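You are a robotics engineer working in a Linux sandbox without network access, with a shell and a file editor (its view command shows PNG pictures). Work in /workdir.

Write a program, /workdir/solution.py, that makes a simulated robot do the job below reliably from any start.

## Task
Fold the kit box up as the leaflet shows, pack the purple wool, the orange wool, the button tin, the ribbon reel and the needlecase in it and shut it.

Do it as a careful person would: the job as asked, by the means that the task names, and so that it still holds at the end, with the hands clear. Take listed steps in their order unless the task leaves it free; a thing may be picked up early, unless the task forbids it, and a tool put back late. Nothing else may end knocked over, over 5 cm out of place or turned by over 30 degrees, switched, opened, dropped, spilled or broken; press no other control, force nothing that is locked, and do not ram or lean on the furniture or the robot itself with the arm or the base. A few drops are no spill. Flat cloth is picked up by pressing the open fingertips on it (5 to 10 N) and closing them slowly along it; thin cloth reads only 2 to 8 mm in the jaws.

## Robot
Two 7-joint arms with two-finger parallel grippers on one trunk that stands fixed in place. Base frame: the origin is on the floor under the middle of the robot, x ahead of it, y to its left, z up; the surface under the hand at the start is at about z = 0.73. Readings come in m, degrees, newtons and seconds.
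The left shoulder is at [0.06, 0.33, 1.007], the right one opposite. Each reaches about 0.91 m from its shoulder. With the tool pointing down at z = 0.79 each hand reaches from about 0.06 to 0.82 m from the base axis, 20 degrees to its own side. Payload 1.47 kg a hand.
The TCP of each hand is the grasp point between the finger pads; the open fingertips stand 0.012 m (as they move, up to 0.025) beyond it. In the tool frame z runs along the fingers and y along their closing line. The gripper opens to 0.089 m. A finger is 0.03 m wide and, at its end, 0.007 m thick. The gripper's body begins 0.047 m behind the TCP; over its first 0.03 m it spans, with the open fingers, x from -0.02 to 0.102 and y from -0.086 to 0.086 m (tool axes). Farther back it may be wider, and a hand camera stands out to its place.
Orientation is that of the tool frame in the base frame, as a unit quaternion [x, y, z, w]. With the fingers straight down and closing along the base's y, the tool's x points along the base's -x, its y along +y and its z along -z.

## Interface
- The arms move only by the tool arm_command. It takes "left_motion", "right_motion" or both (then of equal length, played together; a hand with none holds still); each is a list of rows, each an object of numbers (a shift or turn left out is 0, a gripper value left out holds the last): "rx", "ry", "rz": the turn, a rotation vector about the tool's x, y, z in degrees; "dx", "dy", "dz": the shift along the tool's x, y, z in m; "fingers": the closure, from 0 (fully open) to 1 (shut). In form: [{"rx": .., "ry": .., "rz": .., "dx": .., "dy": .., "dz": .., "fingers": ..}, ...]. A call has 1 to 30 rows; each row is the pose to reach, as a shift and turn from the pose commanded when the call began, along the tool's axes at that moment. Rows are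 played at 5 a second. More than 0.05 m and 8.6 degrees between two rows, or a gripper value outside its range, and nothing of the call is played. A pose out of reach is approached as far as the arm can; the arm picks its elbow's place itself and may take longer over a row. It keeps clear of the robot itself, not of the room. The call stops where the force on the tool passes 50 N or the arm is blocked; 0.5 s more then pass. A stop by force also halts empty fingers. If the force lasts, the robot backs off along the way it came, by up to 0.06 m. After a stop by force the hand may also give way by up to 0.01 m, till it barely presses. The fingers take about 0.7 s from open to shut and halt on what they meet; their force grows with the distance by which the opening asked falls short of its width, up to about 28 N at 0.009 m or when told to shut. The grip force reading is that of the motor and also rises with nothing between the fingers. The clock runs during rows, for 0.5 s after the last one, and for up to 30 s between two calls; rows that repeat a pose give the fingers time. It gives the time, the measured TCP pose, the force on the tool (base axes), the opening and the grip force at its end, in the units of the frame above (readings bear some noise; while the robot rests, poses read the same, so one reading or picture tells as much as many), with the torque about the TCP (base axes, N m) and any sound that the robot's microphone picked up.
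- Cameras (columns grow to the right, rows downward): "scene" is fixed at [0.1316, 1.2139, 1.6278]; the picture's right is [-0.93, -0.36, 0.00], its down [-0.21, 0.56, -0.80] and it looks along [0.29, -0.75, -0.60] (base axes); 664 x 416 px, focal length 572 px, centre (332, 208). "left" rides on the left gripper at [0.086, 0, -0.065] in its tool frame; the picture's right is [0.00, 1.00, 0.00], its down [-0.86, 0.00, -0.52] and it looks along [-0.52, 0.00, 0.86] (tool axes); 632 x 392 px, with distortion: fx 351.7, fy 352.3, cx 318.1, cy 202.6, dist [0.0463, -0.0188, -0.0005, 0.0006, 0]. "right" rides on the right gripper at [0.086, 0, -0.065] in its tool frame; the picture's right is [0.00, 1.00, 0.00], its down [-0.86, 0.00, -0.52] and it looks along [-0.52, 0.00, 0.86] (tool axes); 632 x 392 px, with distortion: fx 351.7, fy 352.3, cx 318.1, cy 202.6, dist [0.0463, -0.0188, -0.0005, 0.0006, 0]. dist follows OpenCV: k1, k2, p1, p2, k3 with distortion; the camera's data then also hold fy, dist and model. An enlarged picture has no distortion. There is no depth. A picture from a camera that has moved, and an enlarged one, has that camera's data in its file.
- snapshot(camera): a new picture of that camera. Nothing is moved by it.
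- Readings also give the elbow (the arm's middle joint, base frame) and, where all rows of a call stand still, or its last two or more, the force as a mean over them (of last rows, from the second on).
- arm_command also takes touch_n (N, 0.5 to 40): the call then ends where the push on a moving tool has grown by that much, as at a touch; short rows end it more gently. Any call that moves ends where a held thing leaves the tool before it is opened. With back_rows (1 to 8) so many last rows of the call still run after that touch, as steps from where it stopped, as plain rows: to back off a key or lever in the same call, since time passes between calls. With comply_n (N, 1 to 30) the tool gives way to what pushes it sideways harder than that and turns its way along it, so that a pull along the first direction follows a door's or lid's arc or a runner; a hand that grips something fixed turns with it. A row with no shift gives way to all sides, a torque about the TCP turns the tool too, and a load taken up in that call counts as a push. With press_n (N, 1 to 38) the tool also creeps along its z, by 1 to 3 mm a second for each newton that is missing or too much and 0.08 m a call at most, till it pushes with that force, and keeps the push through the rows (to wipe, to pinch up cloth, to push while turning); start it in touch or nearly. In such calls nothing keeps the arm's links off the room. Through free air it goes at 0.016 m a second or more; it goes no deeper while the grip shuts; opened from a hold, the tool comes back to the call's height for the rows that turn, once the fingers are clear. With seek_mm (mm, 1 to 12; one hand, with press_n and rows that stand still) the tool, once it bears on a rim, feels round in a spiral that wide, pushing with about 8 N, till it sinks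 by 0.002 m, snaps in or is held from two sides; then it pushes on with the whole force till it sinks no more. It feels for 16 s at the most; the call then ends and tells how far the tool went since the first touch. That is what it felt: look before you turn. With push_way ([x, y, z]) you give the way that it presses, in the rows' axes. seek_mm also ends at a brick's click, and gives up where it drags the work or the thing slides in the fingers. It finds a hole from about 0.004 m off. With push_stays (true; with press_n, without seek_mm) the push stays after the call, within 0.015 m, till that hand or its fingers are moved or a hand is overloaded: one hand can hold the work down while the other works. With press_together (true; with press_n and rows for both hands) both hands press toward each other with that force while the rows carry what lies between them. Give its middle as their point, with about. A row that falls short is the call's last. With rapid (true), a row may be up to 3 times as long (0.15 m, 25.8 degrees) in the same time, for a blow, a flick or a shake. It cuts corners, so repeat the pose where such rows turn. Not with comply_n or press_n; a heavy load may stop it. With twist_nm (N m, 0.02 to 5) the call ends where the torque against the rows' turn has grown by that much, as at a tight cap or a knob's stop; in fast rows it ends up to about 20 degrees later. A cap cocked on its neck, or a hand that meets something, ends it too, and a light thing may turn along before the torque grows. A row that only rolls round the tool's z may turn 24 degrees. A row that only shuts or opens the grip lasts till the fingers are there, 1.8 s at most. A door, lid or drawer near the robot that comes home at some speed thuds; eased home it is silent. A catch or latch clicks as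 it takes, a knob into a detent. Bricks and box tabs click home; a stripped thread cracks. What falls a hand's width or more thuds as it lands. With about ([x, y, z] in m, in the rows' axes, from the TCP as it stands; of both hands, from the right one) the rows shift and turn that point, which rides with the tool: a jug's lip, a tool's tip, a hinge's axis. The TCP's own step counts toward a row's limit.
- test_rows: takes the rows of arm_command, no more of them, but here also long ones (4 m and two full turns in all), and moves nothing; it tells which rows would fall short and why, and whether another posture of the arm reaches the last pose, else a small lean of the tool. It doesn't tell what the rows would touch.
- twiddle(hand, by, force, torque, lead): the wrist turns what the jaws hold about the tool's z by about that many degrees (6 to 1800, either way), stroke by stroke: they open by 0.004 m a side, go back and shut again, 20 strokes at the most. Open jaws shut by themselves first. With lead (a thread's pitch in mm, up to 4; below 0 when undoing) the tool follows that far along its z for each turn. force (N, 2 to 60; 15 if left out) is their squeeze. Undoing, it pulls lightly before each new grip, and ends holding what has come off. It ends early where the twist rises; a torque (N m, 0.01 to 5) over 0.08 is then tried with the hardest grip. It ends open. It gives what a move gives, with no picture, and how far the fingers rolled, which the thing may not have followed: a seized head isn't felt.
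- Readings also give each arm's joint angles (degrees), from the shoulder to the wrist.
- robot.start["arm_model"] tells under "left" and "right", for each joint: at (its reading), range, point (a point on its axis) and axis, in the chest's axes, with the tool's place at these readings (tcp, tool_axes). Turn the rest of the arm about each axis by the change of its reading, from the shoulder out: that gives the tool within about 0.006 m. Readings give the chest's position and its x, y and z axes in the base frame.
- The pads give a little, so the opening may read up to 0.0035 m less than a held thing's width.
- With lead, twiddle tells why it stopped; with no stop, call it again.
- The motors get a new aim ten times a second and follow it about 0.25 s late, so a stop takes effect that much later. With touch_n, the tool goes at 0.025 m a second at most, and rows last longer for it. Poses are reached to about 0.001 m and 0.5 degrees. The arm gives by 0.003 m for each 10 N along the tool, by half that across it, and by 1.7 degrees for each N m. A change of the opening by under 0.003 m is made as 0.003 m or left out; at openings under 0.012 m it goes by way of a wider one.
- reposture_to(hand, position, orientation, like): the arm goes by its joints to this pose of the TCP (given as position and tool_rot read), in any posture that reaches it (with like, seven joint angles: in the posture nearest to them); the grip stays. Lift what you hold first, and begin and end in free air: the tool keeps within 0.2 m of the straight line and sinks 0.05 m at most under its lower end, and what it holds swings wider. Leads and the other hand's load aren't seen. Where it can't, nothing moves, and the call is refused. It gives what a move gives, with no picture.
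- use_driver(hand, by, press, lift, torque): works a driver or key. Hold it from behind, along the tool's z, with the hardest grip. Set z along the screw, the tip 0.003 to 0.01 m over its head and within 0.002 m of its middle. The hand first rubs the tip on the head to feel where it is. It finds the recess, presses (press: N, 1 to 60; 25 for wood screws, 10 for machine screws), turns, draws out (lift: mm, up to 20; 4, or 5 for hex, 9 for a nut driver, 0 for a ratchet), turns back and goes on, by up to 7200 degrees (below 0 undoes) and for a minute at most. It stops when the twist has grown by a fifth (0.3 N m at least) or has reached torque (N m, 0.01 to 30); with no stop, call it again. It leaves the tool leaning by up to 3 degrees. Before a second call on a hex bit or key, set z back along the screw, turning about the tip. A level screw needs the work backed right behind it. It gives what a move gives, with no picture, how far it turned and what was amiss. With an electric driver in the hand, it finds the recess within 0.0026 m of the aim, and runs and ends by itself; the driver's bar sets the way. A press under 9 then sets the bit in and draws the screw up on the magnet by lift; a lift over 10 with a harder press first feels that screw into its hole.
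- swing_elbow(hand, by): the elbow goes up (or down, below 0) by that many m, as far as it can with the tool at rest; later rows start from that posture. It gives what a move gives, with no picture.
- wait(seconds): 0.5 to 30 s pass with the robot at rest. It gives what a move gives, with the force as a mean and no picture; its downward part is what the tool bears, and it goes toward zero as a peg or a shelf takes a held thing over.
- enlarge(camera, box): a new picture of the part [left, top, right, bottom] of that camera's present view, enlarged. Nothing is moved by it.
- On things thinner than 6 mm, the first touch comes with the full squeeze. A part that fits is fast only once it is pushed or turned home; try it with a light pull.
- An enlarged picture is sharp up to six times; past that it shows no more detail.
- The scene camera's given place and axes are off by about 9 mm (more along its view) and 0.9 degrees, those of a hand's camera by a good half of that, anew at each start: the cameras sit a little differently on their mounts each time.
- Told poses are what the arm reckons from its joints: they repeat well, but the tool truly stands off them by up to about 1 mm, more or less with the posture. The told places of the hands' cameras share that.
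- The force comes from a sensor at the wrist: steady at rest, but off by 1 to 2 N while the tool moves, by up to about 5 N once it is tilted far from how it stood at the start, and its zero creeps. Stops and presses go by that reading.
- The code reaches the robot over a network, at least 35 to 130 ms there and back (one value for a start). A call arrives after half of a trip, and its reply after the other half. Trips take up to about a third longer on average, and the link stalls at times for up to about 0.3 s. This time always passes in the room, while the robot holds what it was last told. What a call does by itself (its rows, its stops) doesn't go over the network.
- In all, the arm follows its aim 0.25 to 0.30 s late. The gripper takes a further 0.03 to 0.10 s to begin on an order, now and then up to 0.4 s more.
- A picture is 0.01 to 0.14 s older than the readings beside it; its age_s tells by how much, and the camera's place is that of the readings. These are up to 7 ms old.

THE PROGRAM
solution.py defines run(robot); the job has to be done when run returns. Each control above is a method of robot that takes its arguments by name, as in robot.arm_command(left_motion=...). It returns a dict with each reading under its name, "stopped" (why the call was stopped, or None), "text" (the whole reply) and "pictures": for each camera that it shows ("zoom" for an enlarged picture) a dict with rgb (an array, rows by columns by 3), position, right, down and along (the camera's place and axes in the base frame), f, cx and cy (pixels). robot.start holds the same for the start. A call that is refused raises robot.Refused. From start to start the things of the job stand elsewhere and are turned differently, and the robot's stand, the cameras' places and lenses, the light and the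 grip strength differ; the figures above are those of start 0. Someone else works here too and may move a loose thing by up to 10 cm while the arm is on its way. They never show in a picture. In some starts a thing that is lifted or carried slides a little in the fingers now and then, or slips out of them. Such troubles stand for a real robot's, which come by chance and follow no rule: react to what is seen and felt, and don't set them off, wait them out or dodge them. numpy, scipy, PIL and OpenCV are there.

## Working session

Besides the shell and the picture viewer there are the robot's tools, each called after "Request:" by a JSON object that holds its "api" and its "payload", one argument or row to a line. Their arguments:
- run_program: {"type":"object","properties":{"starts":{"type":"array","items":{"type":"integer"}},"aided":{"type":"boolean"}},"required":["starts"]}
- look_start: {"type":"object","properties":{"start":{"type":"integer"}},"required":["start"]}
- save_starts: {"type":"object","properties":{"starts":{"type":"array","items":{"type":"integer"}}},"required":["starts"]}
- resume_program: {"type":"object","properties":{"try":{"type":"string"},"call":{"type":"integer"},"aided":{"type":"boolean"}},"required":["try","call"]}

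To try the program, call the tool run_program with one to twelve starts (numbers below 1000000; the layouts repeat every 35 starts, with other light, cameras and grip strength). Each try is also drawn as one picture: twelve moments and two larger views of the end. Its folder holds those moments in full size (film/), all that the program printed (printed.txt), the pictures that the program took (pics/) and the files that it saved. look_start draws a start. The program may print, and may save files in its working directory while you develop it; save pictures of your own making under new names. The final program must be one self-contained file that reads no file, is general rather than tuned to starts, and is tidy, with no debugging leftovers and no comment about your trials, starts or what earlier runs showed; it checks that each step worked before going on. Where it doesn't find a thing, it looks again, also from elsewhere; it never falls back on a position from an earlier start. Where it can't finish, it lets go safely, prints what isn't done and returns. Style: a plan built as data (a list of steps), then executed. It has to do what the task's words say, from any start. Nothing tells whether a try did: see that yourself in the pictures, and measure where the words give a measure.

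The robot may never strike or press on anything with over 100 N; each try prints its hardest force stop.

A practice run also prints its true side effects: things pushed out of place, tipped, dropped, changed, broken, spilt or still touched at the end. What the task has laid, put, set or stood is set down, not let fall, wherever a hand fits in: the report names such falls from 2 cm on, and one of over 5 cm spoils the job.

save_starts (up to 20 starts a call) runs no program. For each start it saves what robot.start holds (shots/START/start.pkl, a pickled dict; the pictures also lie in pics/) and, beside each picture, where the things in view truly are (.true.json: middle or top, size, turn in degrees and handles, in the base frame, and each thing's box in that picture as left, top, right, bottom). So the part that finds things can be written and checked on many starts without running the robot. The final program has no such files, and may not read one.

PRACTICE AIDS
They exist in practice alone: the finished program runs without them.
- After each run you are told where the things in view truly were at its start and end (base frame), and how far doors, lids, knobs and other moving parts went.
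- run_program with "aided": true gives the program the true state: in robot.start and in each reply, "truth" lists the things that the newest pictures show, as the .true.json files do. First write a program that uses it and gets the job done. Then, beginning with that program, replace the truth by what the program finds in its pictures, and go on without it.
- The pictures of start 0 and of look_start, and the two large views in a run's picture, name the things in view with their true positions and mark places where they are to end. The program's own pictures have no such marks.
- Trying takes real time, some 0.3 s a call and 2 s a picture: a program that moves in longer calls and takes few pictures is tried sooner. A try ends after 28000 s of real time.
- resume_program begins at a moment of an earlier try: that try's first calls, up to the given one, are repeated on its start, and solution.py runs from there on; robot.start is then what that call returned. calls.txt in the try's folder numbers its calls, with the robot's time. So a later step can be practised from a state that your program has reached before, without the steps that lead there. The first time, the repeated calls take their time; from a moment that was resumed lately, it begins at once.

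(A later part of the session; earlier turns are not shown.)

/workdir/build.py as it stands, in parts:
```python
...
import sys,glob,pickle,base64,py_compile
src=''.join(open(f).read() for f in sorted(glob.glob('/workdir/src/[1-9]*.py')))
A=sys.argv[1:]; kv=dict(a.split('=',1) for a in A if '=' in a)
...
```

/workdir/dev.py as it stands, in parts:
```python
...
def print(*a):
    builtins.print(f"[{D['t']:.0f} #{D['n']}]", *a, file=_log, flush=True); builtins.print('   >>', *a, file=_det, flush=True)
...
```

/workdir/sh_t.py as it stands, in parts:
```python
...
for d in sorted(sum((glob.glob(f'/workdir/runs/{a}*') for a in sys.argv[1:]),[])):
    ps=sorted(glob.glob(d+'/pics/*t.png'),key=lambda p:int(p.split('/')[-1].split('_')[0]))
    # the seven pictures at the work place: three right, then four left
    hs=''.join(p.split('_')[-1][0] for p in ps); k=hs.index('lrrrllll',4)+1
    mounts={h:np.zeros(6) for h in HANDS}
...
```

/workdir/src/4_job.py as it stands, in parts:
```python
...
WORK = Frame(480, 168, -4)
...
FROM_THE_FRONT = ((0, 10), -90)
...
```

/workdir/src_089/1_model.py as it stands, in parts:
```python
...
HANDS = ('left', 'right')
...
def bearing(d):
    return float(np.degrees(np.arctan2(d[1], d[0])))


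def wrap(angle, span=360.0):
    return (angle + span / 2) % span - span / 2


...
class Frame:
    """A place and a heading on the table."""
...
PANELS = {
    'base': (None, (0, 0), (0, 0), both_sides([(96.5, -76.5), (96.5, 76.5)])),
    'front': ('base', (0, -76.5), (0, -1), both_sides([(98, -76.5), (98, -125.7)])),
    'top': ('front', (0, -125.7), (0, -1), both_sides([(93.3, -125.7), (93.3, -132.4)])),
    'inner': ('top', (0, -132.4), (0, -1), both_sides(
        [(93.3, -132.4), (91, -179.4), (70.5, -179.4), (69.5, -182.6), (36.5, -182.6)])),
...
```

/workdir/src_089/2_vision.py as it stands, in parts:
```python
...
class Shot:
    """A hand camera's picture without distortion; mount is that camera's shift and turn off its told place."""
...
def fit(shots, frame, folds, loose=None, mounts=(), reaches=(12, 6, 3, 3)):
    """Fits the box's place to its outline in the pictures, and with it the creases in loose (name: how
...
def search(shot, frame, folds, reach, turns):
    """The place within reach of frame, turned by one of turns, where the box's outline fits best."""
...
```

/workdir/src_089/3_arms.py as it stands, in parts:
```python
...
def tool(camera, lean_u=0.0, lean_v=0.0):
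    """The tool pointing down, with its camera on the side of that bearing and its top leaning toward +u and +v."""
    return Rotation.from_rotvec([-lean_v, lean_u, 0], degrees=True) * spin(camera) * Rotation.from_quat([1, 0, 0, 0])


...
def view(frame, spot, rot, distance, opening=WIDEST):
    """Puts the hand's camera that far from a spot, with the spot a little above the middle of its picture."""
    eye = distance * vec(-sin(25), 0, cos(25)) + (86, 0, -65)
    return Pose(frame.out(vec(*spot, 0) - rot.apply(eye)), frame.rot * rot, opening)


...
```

```bash
cd /workdir; sed -n 46,119p src/2_vision.py; cat > off.py <<'E'
import sys,glob,json
import numpy as np
from PIL import Image
exec(''.join(open(f).read() for f in sorted(glob.glob('/workdir/src/[1-9]*.py'))))
def load(p,m):
    j=json.load(open(p[:-4]+'.json')); j['rgb']=np.array(Image.open(p).convert('RGB')); return Shot(j,m)
def prep(d):
    ps=sorted(glob.glob(d+'/pics/*t.png'),key=lambda p:int(p.split('/')[-1].split('_')[0]))
    hs=''.join(p.split('_')[-1][0] for p in ps); k=hs.index('lrrrllll',4)+1
    mounts={h:np.zeros(6) for h in HANDS}
    shots=[load(p,mounts[p.split('_')[-1][:-4]]) for p in ps[k:k+7]]
    box=search(shots[0],WORK,{},40,range(-9,10,3))
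    box,_,ag,vis=fit(shots,box,{},mounts=[mounts['right'],mounts['left']])
    return ps,mounts,box
def believed(shot):
    """the box frame that a FROM_THE_FRONT view was aimed at"""
    yaw=bearing(shot.axes[:,0])-180
    P=view(Frame(0,0,yaw),(0,10),tool(-90),330); cam=P.position+P.rot.apply((86,0,-65))
    return Frame(*(shot.position-cam)[:2],wrap(yaw))
OPEN={n:90 for n in PANELS if n!='base'}; OPEN.update({'back':39,'lid':0,'flap':54,('ear',1,1):86,('ear',-1,1):86})
E
cat > t1.py <<'E'
exec(open('/workdir/off.py').read())
d='runs/089_start6879'; ps,mounts,box=prep(d)
for n in (408,411,426,429,432,467,470,487,491,535,562,589,607):
    s=load(f'{d}/pics/{n}_right.png',mounts['right']); B=believed(s)
    if abs(s.position[2]-1050)>40 or abs(B.yaw)>20: continue
    o=f'{n} aimed {B.origin[:2].round(0)} {B.yaw:.1f}'
    for g in (B,search(s,B,OPEN,140,range(-45,46,3)),Frame(473,168,-3)):
        b,f,a,v=fit([s],g,OPEN,dict.fromkeys(OPEN,4.0)); o+=f' | {g.origin[0]:.0f}->{b.origin[:2].round(0)} {b.yaw:.1f} {a}/{v}'
    print(o)
E
python3 t1.py
```

```text
        cv2.fillConvexPoly(mask, cv2.convexHull(np.int32(np.clip(corners, -2e4, 2e4) * 16)), 1, shift=4)
    return mask


def silhouette(shot, places):
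    """For each panel: its points that lie on the box's outline in the picture, and the outline's normals there."""
    mask = paint(np.multiply(shot.lit.shape, 4),
                 [shot.project(put(places[name], solid(name))) * 4 + 1.5 for name in PANELS])
    for name in PANELS:
        points, normals = [], []
        for corners in (face(name, 0), face(name, CARD)):
            pixels = shot.project(put(places[name], corners))
            for a, b, run in zip(corners, np.roll(corners, -1, 0), np.roll(pixels, -1, 0) - pixels):
                count = int(np.linalg.norm(b - a) / 5)
                if count >= 2 and np.linalg.norm(run) > 4:
                    points += [np.linspace(a, b, count + 2)[1:-1]] * 2
                    normals += [np.tile(vec(run[1], -run[0]) * side / np.linalg.norm(run), (count, 1))
                                for side in (1, -1)]
        if points:
            points, normals = np.vstack(points), np.vstack(normals)
            pixels = shot.project(put(places[name], points))
            covered = sample(mask, (pixels[:, None] + normals[:, None] * vec(-1, 0.6, 2, 4, 7)[:, None]) * 4 + 1.5)
            keep = (covered[:, 0] > 0) & ~covered[:, 1:].any(1)
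            if keep.any():
                yield name, points[keep], pixels[keep], normals[keep]


def edges(shot, pixels, normals, reach):
    """Seeks the step from card to table along each normal; gives where it is and how high."""
    steps = np.arange(-reach - 2, reach + 2.1, 0.5)
    line = pixels[:, None] + normals[:, None] * steps[:, None]
    across = normals[:, None, ::-1] * (1, -1)
    profile = sum(sample(shot.cardness, line + k * across) for k in (-2, -1, 0, 1, 2)) / 5
    drop = cv2.filter2D(profile, -1, vec(1, 2, 2, 1.5, 0, -1.5, -2, -2, -1)[None] / 6.5)
    lit = cv2.erode(sample(shot.lit, line), np.ones((1, 9))) > 0.99
    best = np.argmax((drop * lit * (1 - 0.4 * (steps / reach) ** 2))[:, 4:-4], 1) + 4
    before, peak, after = (drop[np.arange(len(best)), best + k] for k in (-1, 0, 1))
    nudge = np.clip((after - before) / np.maximum(2 * (2 * peak - before - after), 1e-6), -1, 1)
    return pixels + normals * (steps[best] + 0.5 * nudge)[:, None], peak * lit[np.arange(len(best)), best]


def fit(shots, frame, folds, loose=None, mounts=(), reaches=(12, 6, 3, 3)):
    """Fits the box's place to its outline in the pictures, and with it the creases in loose (name: how
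    uncertain) and the given camera mounts.  Gives the place, the folds, and how much of the outline agrees
    and how much is in view."""
    loose = loose or {}
    first = 3 + len(loose)
    values = np.concatenate([frame.origin[:2], [frame.yaw], [folds.get(name, 0.0) for name in loose], *mounts])
    expected = np.concatenate([values[:first], np.zeros(6 * len(mounts))])
    spread = np.concatenate([[10, 10, 4], list(loose.values()), np.tile([4, 4, 4, 0.4, 0.4, 0.4], len(mounts))])

    def adopt(values):
        for k, mount in enumerate(mounts):
            mount[:] = values[first + 6 * k:first + 6 * k + 6]
        return Frame(*values[:3]), {**folds, **dict(zip(loose, values[3:first]))}

    def misses(values):
        places = layout(*adopt(values))
        return np.concatenate([(values - expected) / spread] + [
            ((shot.project(put(places[name], points)) - found) * normals).sum(1)
            for shot, name, points, found, normals in matches])

    for reach in reaches:
        matches, visible = [], 0
        for shot in shots:
            parts = [(name, points, *edges(shot, pixels, normals, reach), normals)
                     for name, points, pixels, normals in silhouette(shot, layout(*adopt(values)))]
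            for name, points, found, height, normals in parts:
                good = height > 0.09
                visible += np.count_nonzero(height)
                matches.append((shot, name, points[good], found[good], normals[good]))
        values = least_squares(misses, values, loss='cauchy', f_scale=reach / 5, max_nfev=15).x
    return *adopt(values), 5 * int((np.abs(misses(values)[len(values):]) < 1.2).sum()), 5 * visible

408 aimed [475. 166.] -2.8 | 475->[474. 166.] -2.9 360/465 | 455->[455. 167.] -2.9 230/765 | 473->[474. 166.] -2.9 360/460
426 aimed [474. 165.] -2.9 | 474->[474. 166.] -2.8 370/500 | 454->[453. 167.] -2.8 230/775 | 473->[474. 166.] -2.8 360/510
429 aimed [473. 166.] -2.9 | 473->[474. 166.] -2.9 360/460 | 473->[474. 166.] -2.9 360/460 | 473->[474. 166.] -2.9 360/475
467 aimed [473. 168.] -2.9 | 473->[474. 166.] -2.9 360/520 | 453->[453. 167.] -2.9 380/955 | 473->[474. 166.] -2.9 360/520
470 aimed [474. 167.] -2.9 | 474->[474. 166.] -2.9 370/485 | 474->[474. 166.] -2.9 370/485 | 473->[474. 166.] -2.9 370/485
487 aimed [473. 166.] -2.8 | 473->[474. 167.] -2.8 380/440 | 453->[465. 167.] -2.9 230/790 | 473->[474. 167.] -2.8 380/450
491 aimed [473. 166.] -2.8 | 473->[474. 167.] -2.8 385/455 | 453->[452. 168.] -3.0 225/755 | 473->[474. 167.] -2.8 385/455
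535 aimed [453. 168.] -2.8 | 453->[452. 168.] -2.9 240/810 | 461->[474. 166.] -2.9 360/480 | 473->[474. 166.] -2.9 365/475
562 aimed [452. 168.] -2.8 | 452->[451. 168.] -3.0 380/980 | 460->[474. 167.] -3.0 345/480 | 473->[474. 167.] -3.0 345/485
589 aimed [452. 167.] -2.9 | 452->[451. 168.] -3.0 385/985 | 460->[474. 167.] -3.0 360/465 | 473->[474. 167.] -3.0 360/465
607 aimed [473. 166.] -3.0 | 473->[474. 167.] -2.9 365/465 | 453->[453. 168.] -2.9 390/935 | 473->[474. 167.] -2.9 365/500
```

```bash
cd /workdir; nproc; ls runs/*/shots.pkl | sed 's/runs.//; s/_start.*//' | uniq -c | tail -22 | tr '\n' ';'; cat vt3.py | head -30
```

```text
2
      1 051;      1 055;      3 056;      1 057;      3 060;      6 063;      5 066;      1 067;      1 068;      1 069;      8 070;      1 071;      1 072;      8 073;      1 074;      8 075;      1 076;      6 077;      8 078;      8 079;      8 080;      4 090;"""find_thing on all saved shots of the given runs against the truth"""
import sys,pickle,glob,json,numpy as np
from PIL import Image
from multiprocessing import Pool
exec(''.join(open(f).read() for f in sorted(glob.glob('/workdir/src/[1-5]*.py'))))
def load(p,s):
    j=json.load(open(p[:-4]+'.json')); j=j.get('camera',j) if isinstance(j.get('camera'),dict) else j; j['rgb']=np.array(Image.open(p).convert('RGB')); return Shot(j,s['mount'])
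def one(d):
    out=[]; S=pickle.load(open(d+'/shots.pkl','rb')); P=sorted(p for p in glob.glob(d+'/pics/*.png') if '/000_' not in p and p[:-4].endswith(('left','right')))
    if len(S)!=len(P): return []
    for s,p in zip(S,P):
        if s['who'][1] not in('survey','approach') and not(s['who'][1]=='look_at_box' and 'pack' in s['step']): continue
        shot=load(p,s)
        for n in NAMES:
            t=s['truth'].get(n)
            if not t: continue
            c=np.array(t['centre'])*1000; px=shot.project(c); inview=(px>40).all() and (px<(590,300)).all()
            F=find_thing(shot,n,(620,-30),400) if s['who'][1]=='survey' else find_thing(shot,n,c+(20,10,0),150)
            out.append((n,s['who'][1],inview,F and np.linalg.norm(F.origin[:2]-c[:2]),p))
    return out
NAMES=[n for n in THINGS if len(sys.argv)<3 or sys.argv[2] in n]
if __name__=='__main__':
    R=sum(Pool(8).map(one,[d for r in sys.argv[1].split(',') for d in glob.glob(f'runs/{r}*')]),[])
    for n in NAMES:
        for w in('survey','approach','look_at_box'):
            X=[r for r in R if r[0]==n and r[1]==w]; e=[r[3] for r in X if r[3] is not None]
            print(n,w,'in view',sum(r[2] for r in X),'missed',sum(r[2] and r[3] is None for r in X),'err50/95/max %.1f %.1f %.1f'%tuple(np.percentile(e,[50,95,100])),[r[4][5:] for r in X if r[3] and r[3]>15][:3])
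```

```bash
cd /workdir && ls && cat src/4_job.py
```

```text
__pycache__
build.py
dev.py
e.py
e1.py
e2.py
e3.py
ed.py
fin.py
geo.py
last.sh
lay.py
lf.sh
lg.sh
lib0.py
lib1.py
lib2.py
lk.sh
mk.sh
mock.py
mock2.py
mont.py
nf.py
off.py
pics
rect.py
rf.sh
runs
scan.py
scr.py
sh_t.py
shots
solution.py
src
src_060
src_067
src_070
src_081
src_089
start0
t1.py
tr.sh
vt.py
vt2.py
vt3.py
x.py
x2.py
x2l.sh
x_lock.py
xl.sh
xs.sh


# ---------------------------------------------------------------- keeping track

WORK = Frame(480, 168, -4)
PARKED = {'left': pose(ROOM, (380, 420, 260), tool(0), WIDEST), 'right': pose(ROOM, (420, -200, 260), tool(0), WIDEST)}

# The hand that steadies the box: where it presses and how hard (None: it grips), and how the other one looks on.
Hold = namedtuple('Hold', 'hand spot rot force watch')
BASE_BY_RIGHT = Hold('right', (0, -53), tool(-90, 0, -30), 35, ((0, 30), 90))
BASE_BY_LEFT = Hold('left', (0, 50), tool(90, 0, 25), 30, ((0, -50), -90))
FRONT_WALL = Hold('right', (0, -73), tool(0), None, ((0, 90), 90))
LID = Hold('right', (0, 160), tool(-90, 0, -30), 35, ((0, 200), 90))
TRAY = Hold('right', (-35, -15), tool(-90, 0, -30), 25, ((0, 110), 90))
FROM_THE_FRONT = ((0, 10), -90)


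class Job:
    """The arms, and what is known of the box and the things."""

    def __init__(self, robot):
        self.arms, self.box, self.hold, self.carried = Arms(robot), None, None, None
        self.folds, self.things = {}, {}


def other(hand):
    return 'left' if hand == 'right' else 'right'


def free_hand(job):
    """The hand that can look at the box, with the spot to look at and its camera's bearing."""
    return (other(job.hold.hand), *job.hold.watch) if job.hold else ('right', *FROM_THE_FRONT)


def clearance(job):
    """A height at which a hand passes over the box."""
    return 130 if job.folds.get('back', 0) < 10 else 230


def recognise(job, shot):
    """Takes the box's place from a picture, seeking it also round about.  Gives whether it was seen."""
    guesses = (job.box, search(shot, job.box, job.folds, 140, range(-45, 46, 3)))
    box, folds, agreeing, visible = max((fit([shot], guess, job.folds, dict.fromkeys(job.folds, 4.0))
                                         for guess in guesses), key=lambda result: result[2])
    if agreeing < max(250, 0.3 * visible):
        return False
    job.box, job.folds = box, folds
    return True


def look_at_box(job):
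    """Measures the box's place, from one side after another till a picture agrees.  Gives that picture."""
    hand, spot, camera = free_hand(job)
    for swing, distance in ((0, 330), (-50 if camera > 0 else 50, 380), (0, 450)):
        job.arms.travel(hand, view(job.box, spot, tool(camera + swing), distance), clearance(job))
        shot = job.arms.look(hand)
        if recognise(job, shot):
            return shot
    raise Trouble('the box is not to be seen')


def require(job, crease, least, most=180):
    """Checks in a new picture that a crease has stayed bent by an angle within these bounds."""
    shot = look_at_box(job)
    angle = likeliest_fold(shot, job.box, job.folds, crease)
    if not least <= angle <= most:
        job.folds[crease] = angle
        raise Trouble(f'the crease stands at {angle:.0f} degrees')


def pin(job, hand, contact, force):
    """Sets the shut fingertips down on the box and leaves them pressing."""
    job.arms.travel(hand, raised(contact, 7))
    job.arms.go(hand, raised(contact, -2), step=2, dwell=1)
    job.arms.press(hand, DOWN, force, 9, push_stays=True, comply_n=1)
    job.arms.sync(hand)
    if job.arms.force(hand)[2] < force / 2:
        raise Trouble('the box is not held down')


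def unpin(job, hand):
    job.arms.sync(hand)
    job.arms.press(hand, DOWN, 1, 6, comply_n=1)
    job.arms.sync(hand)


def take_hold(job, hold):
    """Steadies the box in the given way, or leaves it free."""
    arms = job.arms
    if job.hold is hold:
        return
    if job.hold:
        hand, force, job.hold = job.hold.hand, job.hold.force, None
        if force:
            unpin(job, hand)
        else:
            arms.fingers(hand, 30)
        arms.rise(hand, 130)
    if hold:
        spot, camera = hold.watch
        arms.travel(other(hold.hand), view(job.box, spot, tool(camera), 330), clearance(job))
        if hold.force:
            pin(job, hold.hand, pose(job.box, (*hold.spot, CARD), hold.rot, 0, DOWN, (15, 6)), hold.force)
        else:
            arms.travel(hold.hand, pose(job.box, (*hold.spot, 22), hold.rot, 30))
            arms.go(hold.hand, pose(job.box, (*hold.spot, 22), hold.rot), dwell=2)
        job.hold, expected = hold, job.box
        if not hold.force and not 7 < arms.opening(hold.hand) < 13:
            raise Trouble('the front wall is not in the grip')
        look_at_box(job)
        if not job.box.near(expected, 15, 6):
            raise Trouble('the box has moved')


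# ---------------------------------------------------------------- the things

TABLE_VIEWS = [view(ROOM, spot, reaching(camera, 25), distance) for spot, camera, distance in (
    ((630, -80), 80, 500), ((560, -120), 0, 520), ((520, 120), 45, 480), ((400, -100), 45, 480))]
SLOTS = {'purple wool': (-46, -26), 'orange wool': (9, -26), 'button tin': (21, 38), 'ribbon reel': (-42, 37),
         'needlecase': (56, -18.5)}
Grasp = namedtuple('Grasp', 'camera lean width')


def survey(job, names):
    """Finds the named things, from one view after another.  Gives the pictures."""
    shots, missing = [], set(names)
    for target in TABLE_VIEWS:
        job.arms.travel('right', target, clearance(job))
        shots.append(job.arms.look('right'))
        for name in list(missing):
            place = find_thing(shots[-1], name, (620, -30), 400)
            if place:
                job.things[name] = place
                missing.remove(name)
        if not missing:
            return shots
    raise Trouble(f'not found: {", ".join(missing)}')


def grip_pose(place, grasp):
    """The fingers round a thing, their lowest corner just over the table.  The grasp goes by the thing's heading."""
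    beyond = 0.22 * grasp.lean
    return pose(place, (beyond * cos(grasp.camera), beyond * sin(grasp.camera), 4 + 15 * sin(grasp.lean)),
                reaching(grasp.camera, grasp.lean), grasp.width)


def off_wall(job, points):
    """How far outside the tray's walls the points lie."""
    u, v, _ = job.box.into(points).T
    return np.maximum(abs(u) - 97, abs(v) - 76)


def crowded(job, name, grasp):
    """Whether an open finger would come down on another thing or on a wall of the box."""
    spread = min(grasp.width + 28, WIDEST) / 2 + 5
    fingers = job.things[name].out(spin(grasp.camera).apply(
        [(x, y, 0) for x in (-15, 0, 15) for y in (-spread, spread)]))
    neighbours = np.vstack([footprint(each, place) for each, place in job.things.items() if each != name])
    return np.linalg.norm(fingers[:, None] - neighbours, axis=2).min() < 9 or (abs(off_wall(job, fingers)) < 12).any()


def choose_grasp(job, name):
    """The plainest grasp that is in reach and has room: upright and across the thing, if that can be."""
    place, (length, width) = job.things[name], THINGS[name][:2]
    outward = bearing(place.origin - SHOULDER['right']) - place.yaw
    if length == width:
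        ways = [(abs(askew) / 10, outward + askew, width) for askew in range(-75, 91, 15)]
    else:
        ways = [(abs(askew), askew, width) for askew in range(-30, 31, 10)] + [(length - 25, 90, length)]
    options = []
    for cost, camera, span in ways:
        for lean in (0, 15, 25, 35, 45, 55):
            usual = outward if lean else -10 - place.yaw
            grasp = Grasp(usual + wrap(camera - usual, 180), lean, span)
            strain = max(0.0, stretch('right', raised(grip_pose(place, grasp), 30)) - EASY_STRETCH + 8)
            options.append((cost + lean + 8 * strain + 100 * crowded(job, name, grasp), grasp))
    return min(options)[1]


def approach(job, name):
    """Brings the right hand close before a thing, measures where it lies now and gives the grasp for it."""
    for _ in range(4):
        before, grasp = job.things[name], choose_grasp(job, name)
        target = grip_pose(before, grasp)
        job.arms.travel('right', Pose(target.position - target.rot.apply(UP * 110), target.rot, WIDEST), 100)
        place = find_thing(job.arms.look('right'), name, before.origin, 150)
        if not place:
            survey(job, [name])
            continue
        job.things[name] = Frame(*place.origin[:2], before.yaw + wrap(place.yaw - before.yaw, 180))
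        if job.things[name].near(before, 25, 15):
            return grasp
    raise Trouble(f'the {name} is not to be seen')


def check_grip(job):
    name, grasp = job.carried
    if not grasp.width - 6 < job.arms.opening('right') < grasp.width + 9:
        raise Trouble(f'the {name} is not in the grip')


def pick_up(job, name, grasp):
    arms, opened = job.arms, grip_pose(job.things[name], grasp)._replace(opening=min(grasp.width + 28, WIDEST))
    arms.go('right', raised(opened, 55), step=45)
    if arms.go('right', opened, step=5, touch=4):
        raise Trouble(f'the fingers met something beside the {name}')
    arms.fingers('right', grasp.width - 10)
    job.carried = name, grasp
    check_grip(job)
    carry(job, raised(opened, 26), step=9)


def carry(job, *route, step=25):
    for target in route:
        job.arms.go('right', target._replace(opening=job.arms.aim['right'].opening), step=step)
        check_grip(job)


def set_down(job, target, spread):
    """Lowers the held thing till it bears, and lets go."""
    arms = job.arms
    touched = arms.go('right', raised(target, -6)._replace(opening=arms.aim['right'].opening), step=4, touch=3)
    if not touched or arms.aim['right'].position[2] > target.position[2] + 22:
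        raise Trouble(f'the {job.carried[0]} found no rest')
    arms.fingers('right', min(arms.opening('right') + spread, WIDEST))
    job.carried = None
    arms.rise('right', 130)


def put_back(job):
    """Returns a thing that is still in the fingers to where it was taken from."""
    arms, (name, grasp) = job.arms, job.carried
    target = grip_pose(job.things[name], grasp)._replace(opening=arms.aim['right'].opening)
    arms.sync('right')
    if arms.opening('right') > target.opening + 3:
        if np.linalg.norm((arms.aim['right'].position - target.position)[:2]) > 5:
            arms.travel('right', raised(target, 26), 90)
        set_down(job, target, 20)


def in_the_way(job, points, margin=0):
    """For each point, whether a thing that lay there would be met by the box or by the hands at work on it."""
    def within(frame, half, front):
        u, v, _ = frame.into(points).T
        return (np.abs(u) < half + margin) & (front - margin < v) & (v < 360 + margin)

    if job.folds:
        zones = [(job.box, 180, -170)]
    else:
        zones = [(WORK, 235, -170), (WORK, 150, -250)]
        zones += [(frame, *zone) for frame in slide(job.box, WORK) for zone in ((195, -190), (150, -230))]
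    return np.any([within(*zone) for zone in zones], 0)


def put_aside(job, name, shots):
    """Moves a thing to the nearest spot that the pictures show bare and that is out of the way and in easy reach."""
    grasp = approach(job, name)
    place, spots = job.things[name], grid((480, -120), 240, 10, 0).reshape(-1, 3)
    distance = np.linalg.norm((spots - SHOULDER['right'])[:, :2], axis=1)
    free = np.any([bare_table(shot, spots, 42) for shot in shots], 0) & ~in_the_way(job, spots, 10)
    free &= (300 + 4 * grasp.lean < distance) & (distance < 680)
    for neighbour in set(job.things) - {name}:
        free &= np.linalg.norm(spots - job.things[neighbour].origin, axis=1) > 85
    if not free.any():
        raise Trouble(f'there is no room to put the {name} aside')
    spot = min(spots[free], key=lambda spot: np.linalg.norm(spot - place.origin))
    swing = bearing(spot - SHOULDER['right']) - bearing(place.origin - SHOULDER['right'])
    goal = Frame(*spot[:2], place.yaw + swing)
    pick_up(job, name, grasp)
    target = grip_pose(goal, grasp)
    if job.folds and off_wall(job, np.linspace(place.origin, goal.origin)).min() < 30:
        carry(job, raised(job.arms.aim['right'], 40), raised(target, 66))
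    carry(job, raised(target, 26))
    set_down(job, target, 20)
    job.things[name] = Frame(*spot[:2], goal.yaw if THINGS[name][0] > THINGS[name][1] else 0)


def make_room(job):
    job.arms.travel('left', PARKED['left'])
    for _ in range(len(THINGS) + 2):
        shots = survey(job, THINGS)
        obstacles = [name for name, place in job.things.items() if in_the_way(job, place.origin[None])[0]]
        if not obstacles:
            return
        put_aside(job, min(obstacles, key=lambda name: job.things[name].origin[1]), shots)
    raise Trouble('things still lie in the way')


def packed(job, name, shot):
    """Whether a picture shows a thing in the box, clear of the strips that the lid's wings and flap will need."""
    place = find_thing(shot, name, job.box.origin, 150, CARD)
    if not place:
        return False
    job.things[name] = place
    u, v, _ = job.box.into(footprint(name, place)).T
    return abs(u).max() < 88 and -64 < v.min() and v.max() < 74


def pack(job, name):
    def over_box(spot, height):
        return pose(job.box, (*spot, 4 + height), tool(-90), grasp.width)

    job.arms.travel('left', PARKED['left'], clearance(job))
    if packed(job, name, look_at_box(job)):
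        return
    grasp = approach(job, name)
    if packed(job, name, job.arms.look('right')):
        return
    if grasp.lean or grasp.width != THINGS[name][1]:
        put_aside(job, name, survey(job, [name]))
        grasp = approach(job, name)
    pick_up(job, name, grasp)
    u, v, _ = job.box.into(job.things[name].origin)
    if v > -135:
        carry(job, raised(job.arms.aim['right'], 40), over_box(np.clip((u, v), -150, 150), 66))
    else:
        carry(job, over_box((SLOTS[name][0], -135), 26), over_box((SLOTS[name][0], -135), 64))
    carry(job, over_box(SLOTS[name], 64))
    set_down(job, over_box(SLOTS[name], CARD), 6)
    job.things[name] = Frame(*job.box.out((*SLOTS[name], 0))[:2], job.box.yaw + 90)
    if not packed(job, name, look_at_box(job)):
        raise Trouble(f'the {name} does not lie well in the box')


def check_contents(job):
    shot = look_at_box(job)
    for name in [name for name in THINGS if not packed(job, name, shot)]:
        pack(job, name)


# ---------------------------------------------------------------- the flat blank

# Each notch: its tip, and the outward normals of its two edges.
NOTCHES = {'right': ((-93.3, -133.2), ((0, -1), (-1, 0))), 'left': ((99.6, 129.2), ((0, 1), (0.743, -0.669)))}
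# Each view: the v of the spot looked at, the camera's bearing and the lean.
FIRST_VIEWS = {'left': ((150, 0, 25), (-20, 0, 25), (64, -90, 15), (64, 90, 0))}
FULL_VIEWS = {'right': ((-50, -94, 0), (-100, 0, 25), (20, 80, 30)),
              'left': ((64, -90, 20), (190, 0, 25), (-60, 0, 25), (30, 86, 0))}


def find_blank(job):
    job.arms.travel('right', PARKED['right'])
    first = job.box.out((0, 64, 0))[:2] if job.box else (540, 240)
    for spot, camera in ((first, 0), ((600, 280), -60), ((450, 150), 0), ((560, 380), 0)):
        job.arms.travel('left', view(ROOM, spot, reaching(camera, 25), 480))
        shot = job.arms.look('left')
        guess = search(shot, Frame(*spot, 0), {}, 240, range(-180, 180, 4))
        box, _, agreeing, _ = fit([shot], guess, {})
        if agreeing > 600:
            job.box = box
            return
    raise Trouble('the flat box is not to be seen')


def slide(start, goal):
    """The places by which the blank slides to the goal, turning about its middle."""
    middle, turn = vec(0, 64, 0), wrap(goal.yaw - start.yaw)
    shift = goal.out(middle) - start.out(middle)
    for share in np.linspace(0, 1, int(max(np.linalg.norm(shift) / 10, abs(turn) / 3)) + 2):
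        yaw = start.yaw + turn * share
        yield Frame(*(start.out(middle) + shift * min(1.0, 1.5 * share) - spin(yaw).apply(middle))[:2], yaw)


def peg(frame, notch, rot, lean, slack):
    """The leaning, shut fingertips on the table in a notch of the blank, that far from both its edges."""
    apex, normals = notch
    along, across = (frame.rot.inv().apply(rot.apply(axis))[:2] for axis in ((1, 0, 0), (0, 1, 0)))
    corners = np.array([along / cos(lean) * run + across * side for side in (-7, 7)
                        for run in (CARD * cos(lean) / sin(lean), -CARD * sin(lean) / cos(lean))])
    point = np.linalg.solve(normals, normals @ apex + slack - (corners @ normals.T).min(0))
    return pose(ROOM, frame.out((*point, 0)) - ROOM.origin, rot, 0, DOWN, (15, 0))


def cage(hand, frames, notch):
    """The poses by which a fingertip enters a notch and goes with it, pressing lightly and leaning as suits the arm."""
    def way(first, last, lean):
        rots = [reaching(camera, lean) for camera in np.linspace(first, last, len(frames))]
        return [peg(frames[0], notch, rots[0], lean, 8)] + [
            peg(frame, notch, rot, lean, -1.5) for frame, rot in zip(frames, rots)]

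    def strain(way):
        stretches = [stretch(hand, target) for target in way]
        return max(0.0, max(stretches) - EASY_STRETCH + 15) + max(0.0, 330 - min(stretches))

    outward = bearing(frames[0].out((*notch[0], 0)) - SHOULDER[hand])
    choices = [(outward, outward, 35), (outward, outward, 48)] if hand == 'right' else [
        (-90, -90, 35), (-60, -75, 35), (-115, -90, 35), (-30, -60, 35), (-140, -90, 35), (0, -45, 35)]
    return min((way(*choice) for choice in choices), key=strain)


def slide_blank(job):
    """Slides the blank to the work place between two fingertips, set into opposite notches of its edge."""
    arms, frames, side, ways = job.arms, list(slide(job.box, WORK)), 1 if wrap(job.box.yaw) > -20 else -1, {}
    for hand, notch in NOTCHES.items():
        way = cage(hand, frames, [np.multiply(part, (side, 1)) for part in notch])
        arms.travel(hand, raised(way[0], 9), 100)
        arms.go(hand, raised(way[0], -6), step=3, touch=2)
        level = min(arms.aim[hand].position[2] - way[0].position[2], 1.0)
        ways[hand] = [raised(target, level - 1.5) for target in way]
    arms.move(step=8, dwell=1, **ways)
    arms.move(step=20, **{hand: [raised(way[-1], 8), raised(way[-1], 60)] for hand, way in ways.items()})
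    job.box = WORK


def square_blank(job):
    for _ in range(4):
        find_blank(job)
        if job.box.near(WORK, 12, 3):
            return
        slide_blank(job)
    raise Trouble('the blank does not lie square')


def calibrate(job, views):
    """Measures the blank from several sides, and with it how the hands' cameras sit on their mounts."""
    shots = []
    for hand in views:
        job.arms.travel(other(hand), PARKED[other(hand)])
        for v, camera, lean in views[hand]:
            job.arms.travel(hand, view(ROOM, job.box.out((0, v, 0))[:2], reaching(camera, lean), 330))
            shots.append(job.arms.look(hand))
    job.box, _, agreeing, visible = fit(shots, job.box, {}, mounts=[job.arms.mounts[hand] for hand in views])
    if agreeing < 0.6 * visible:
        find_blank(job)
        raise Trouble('the pictures of the blank disagree')
```

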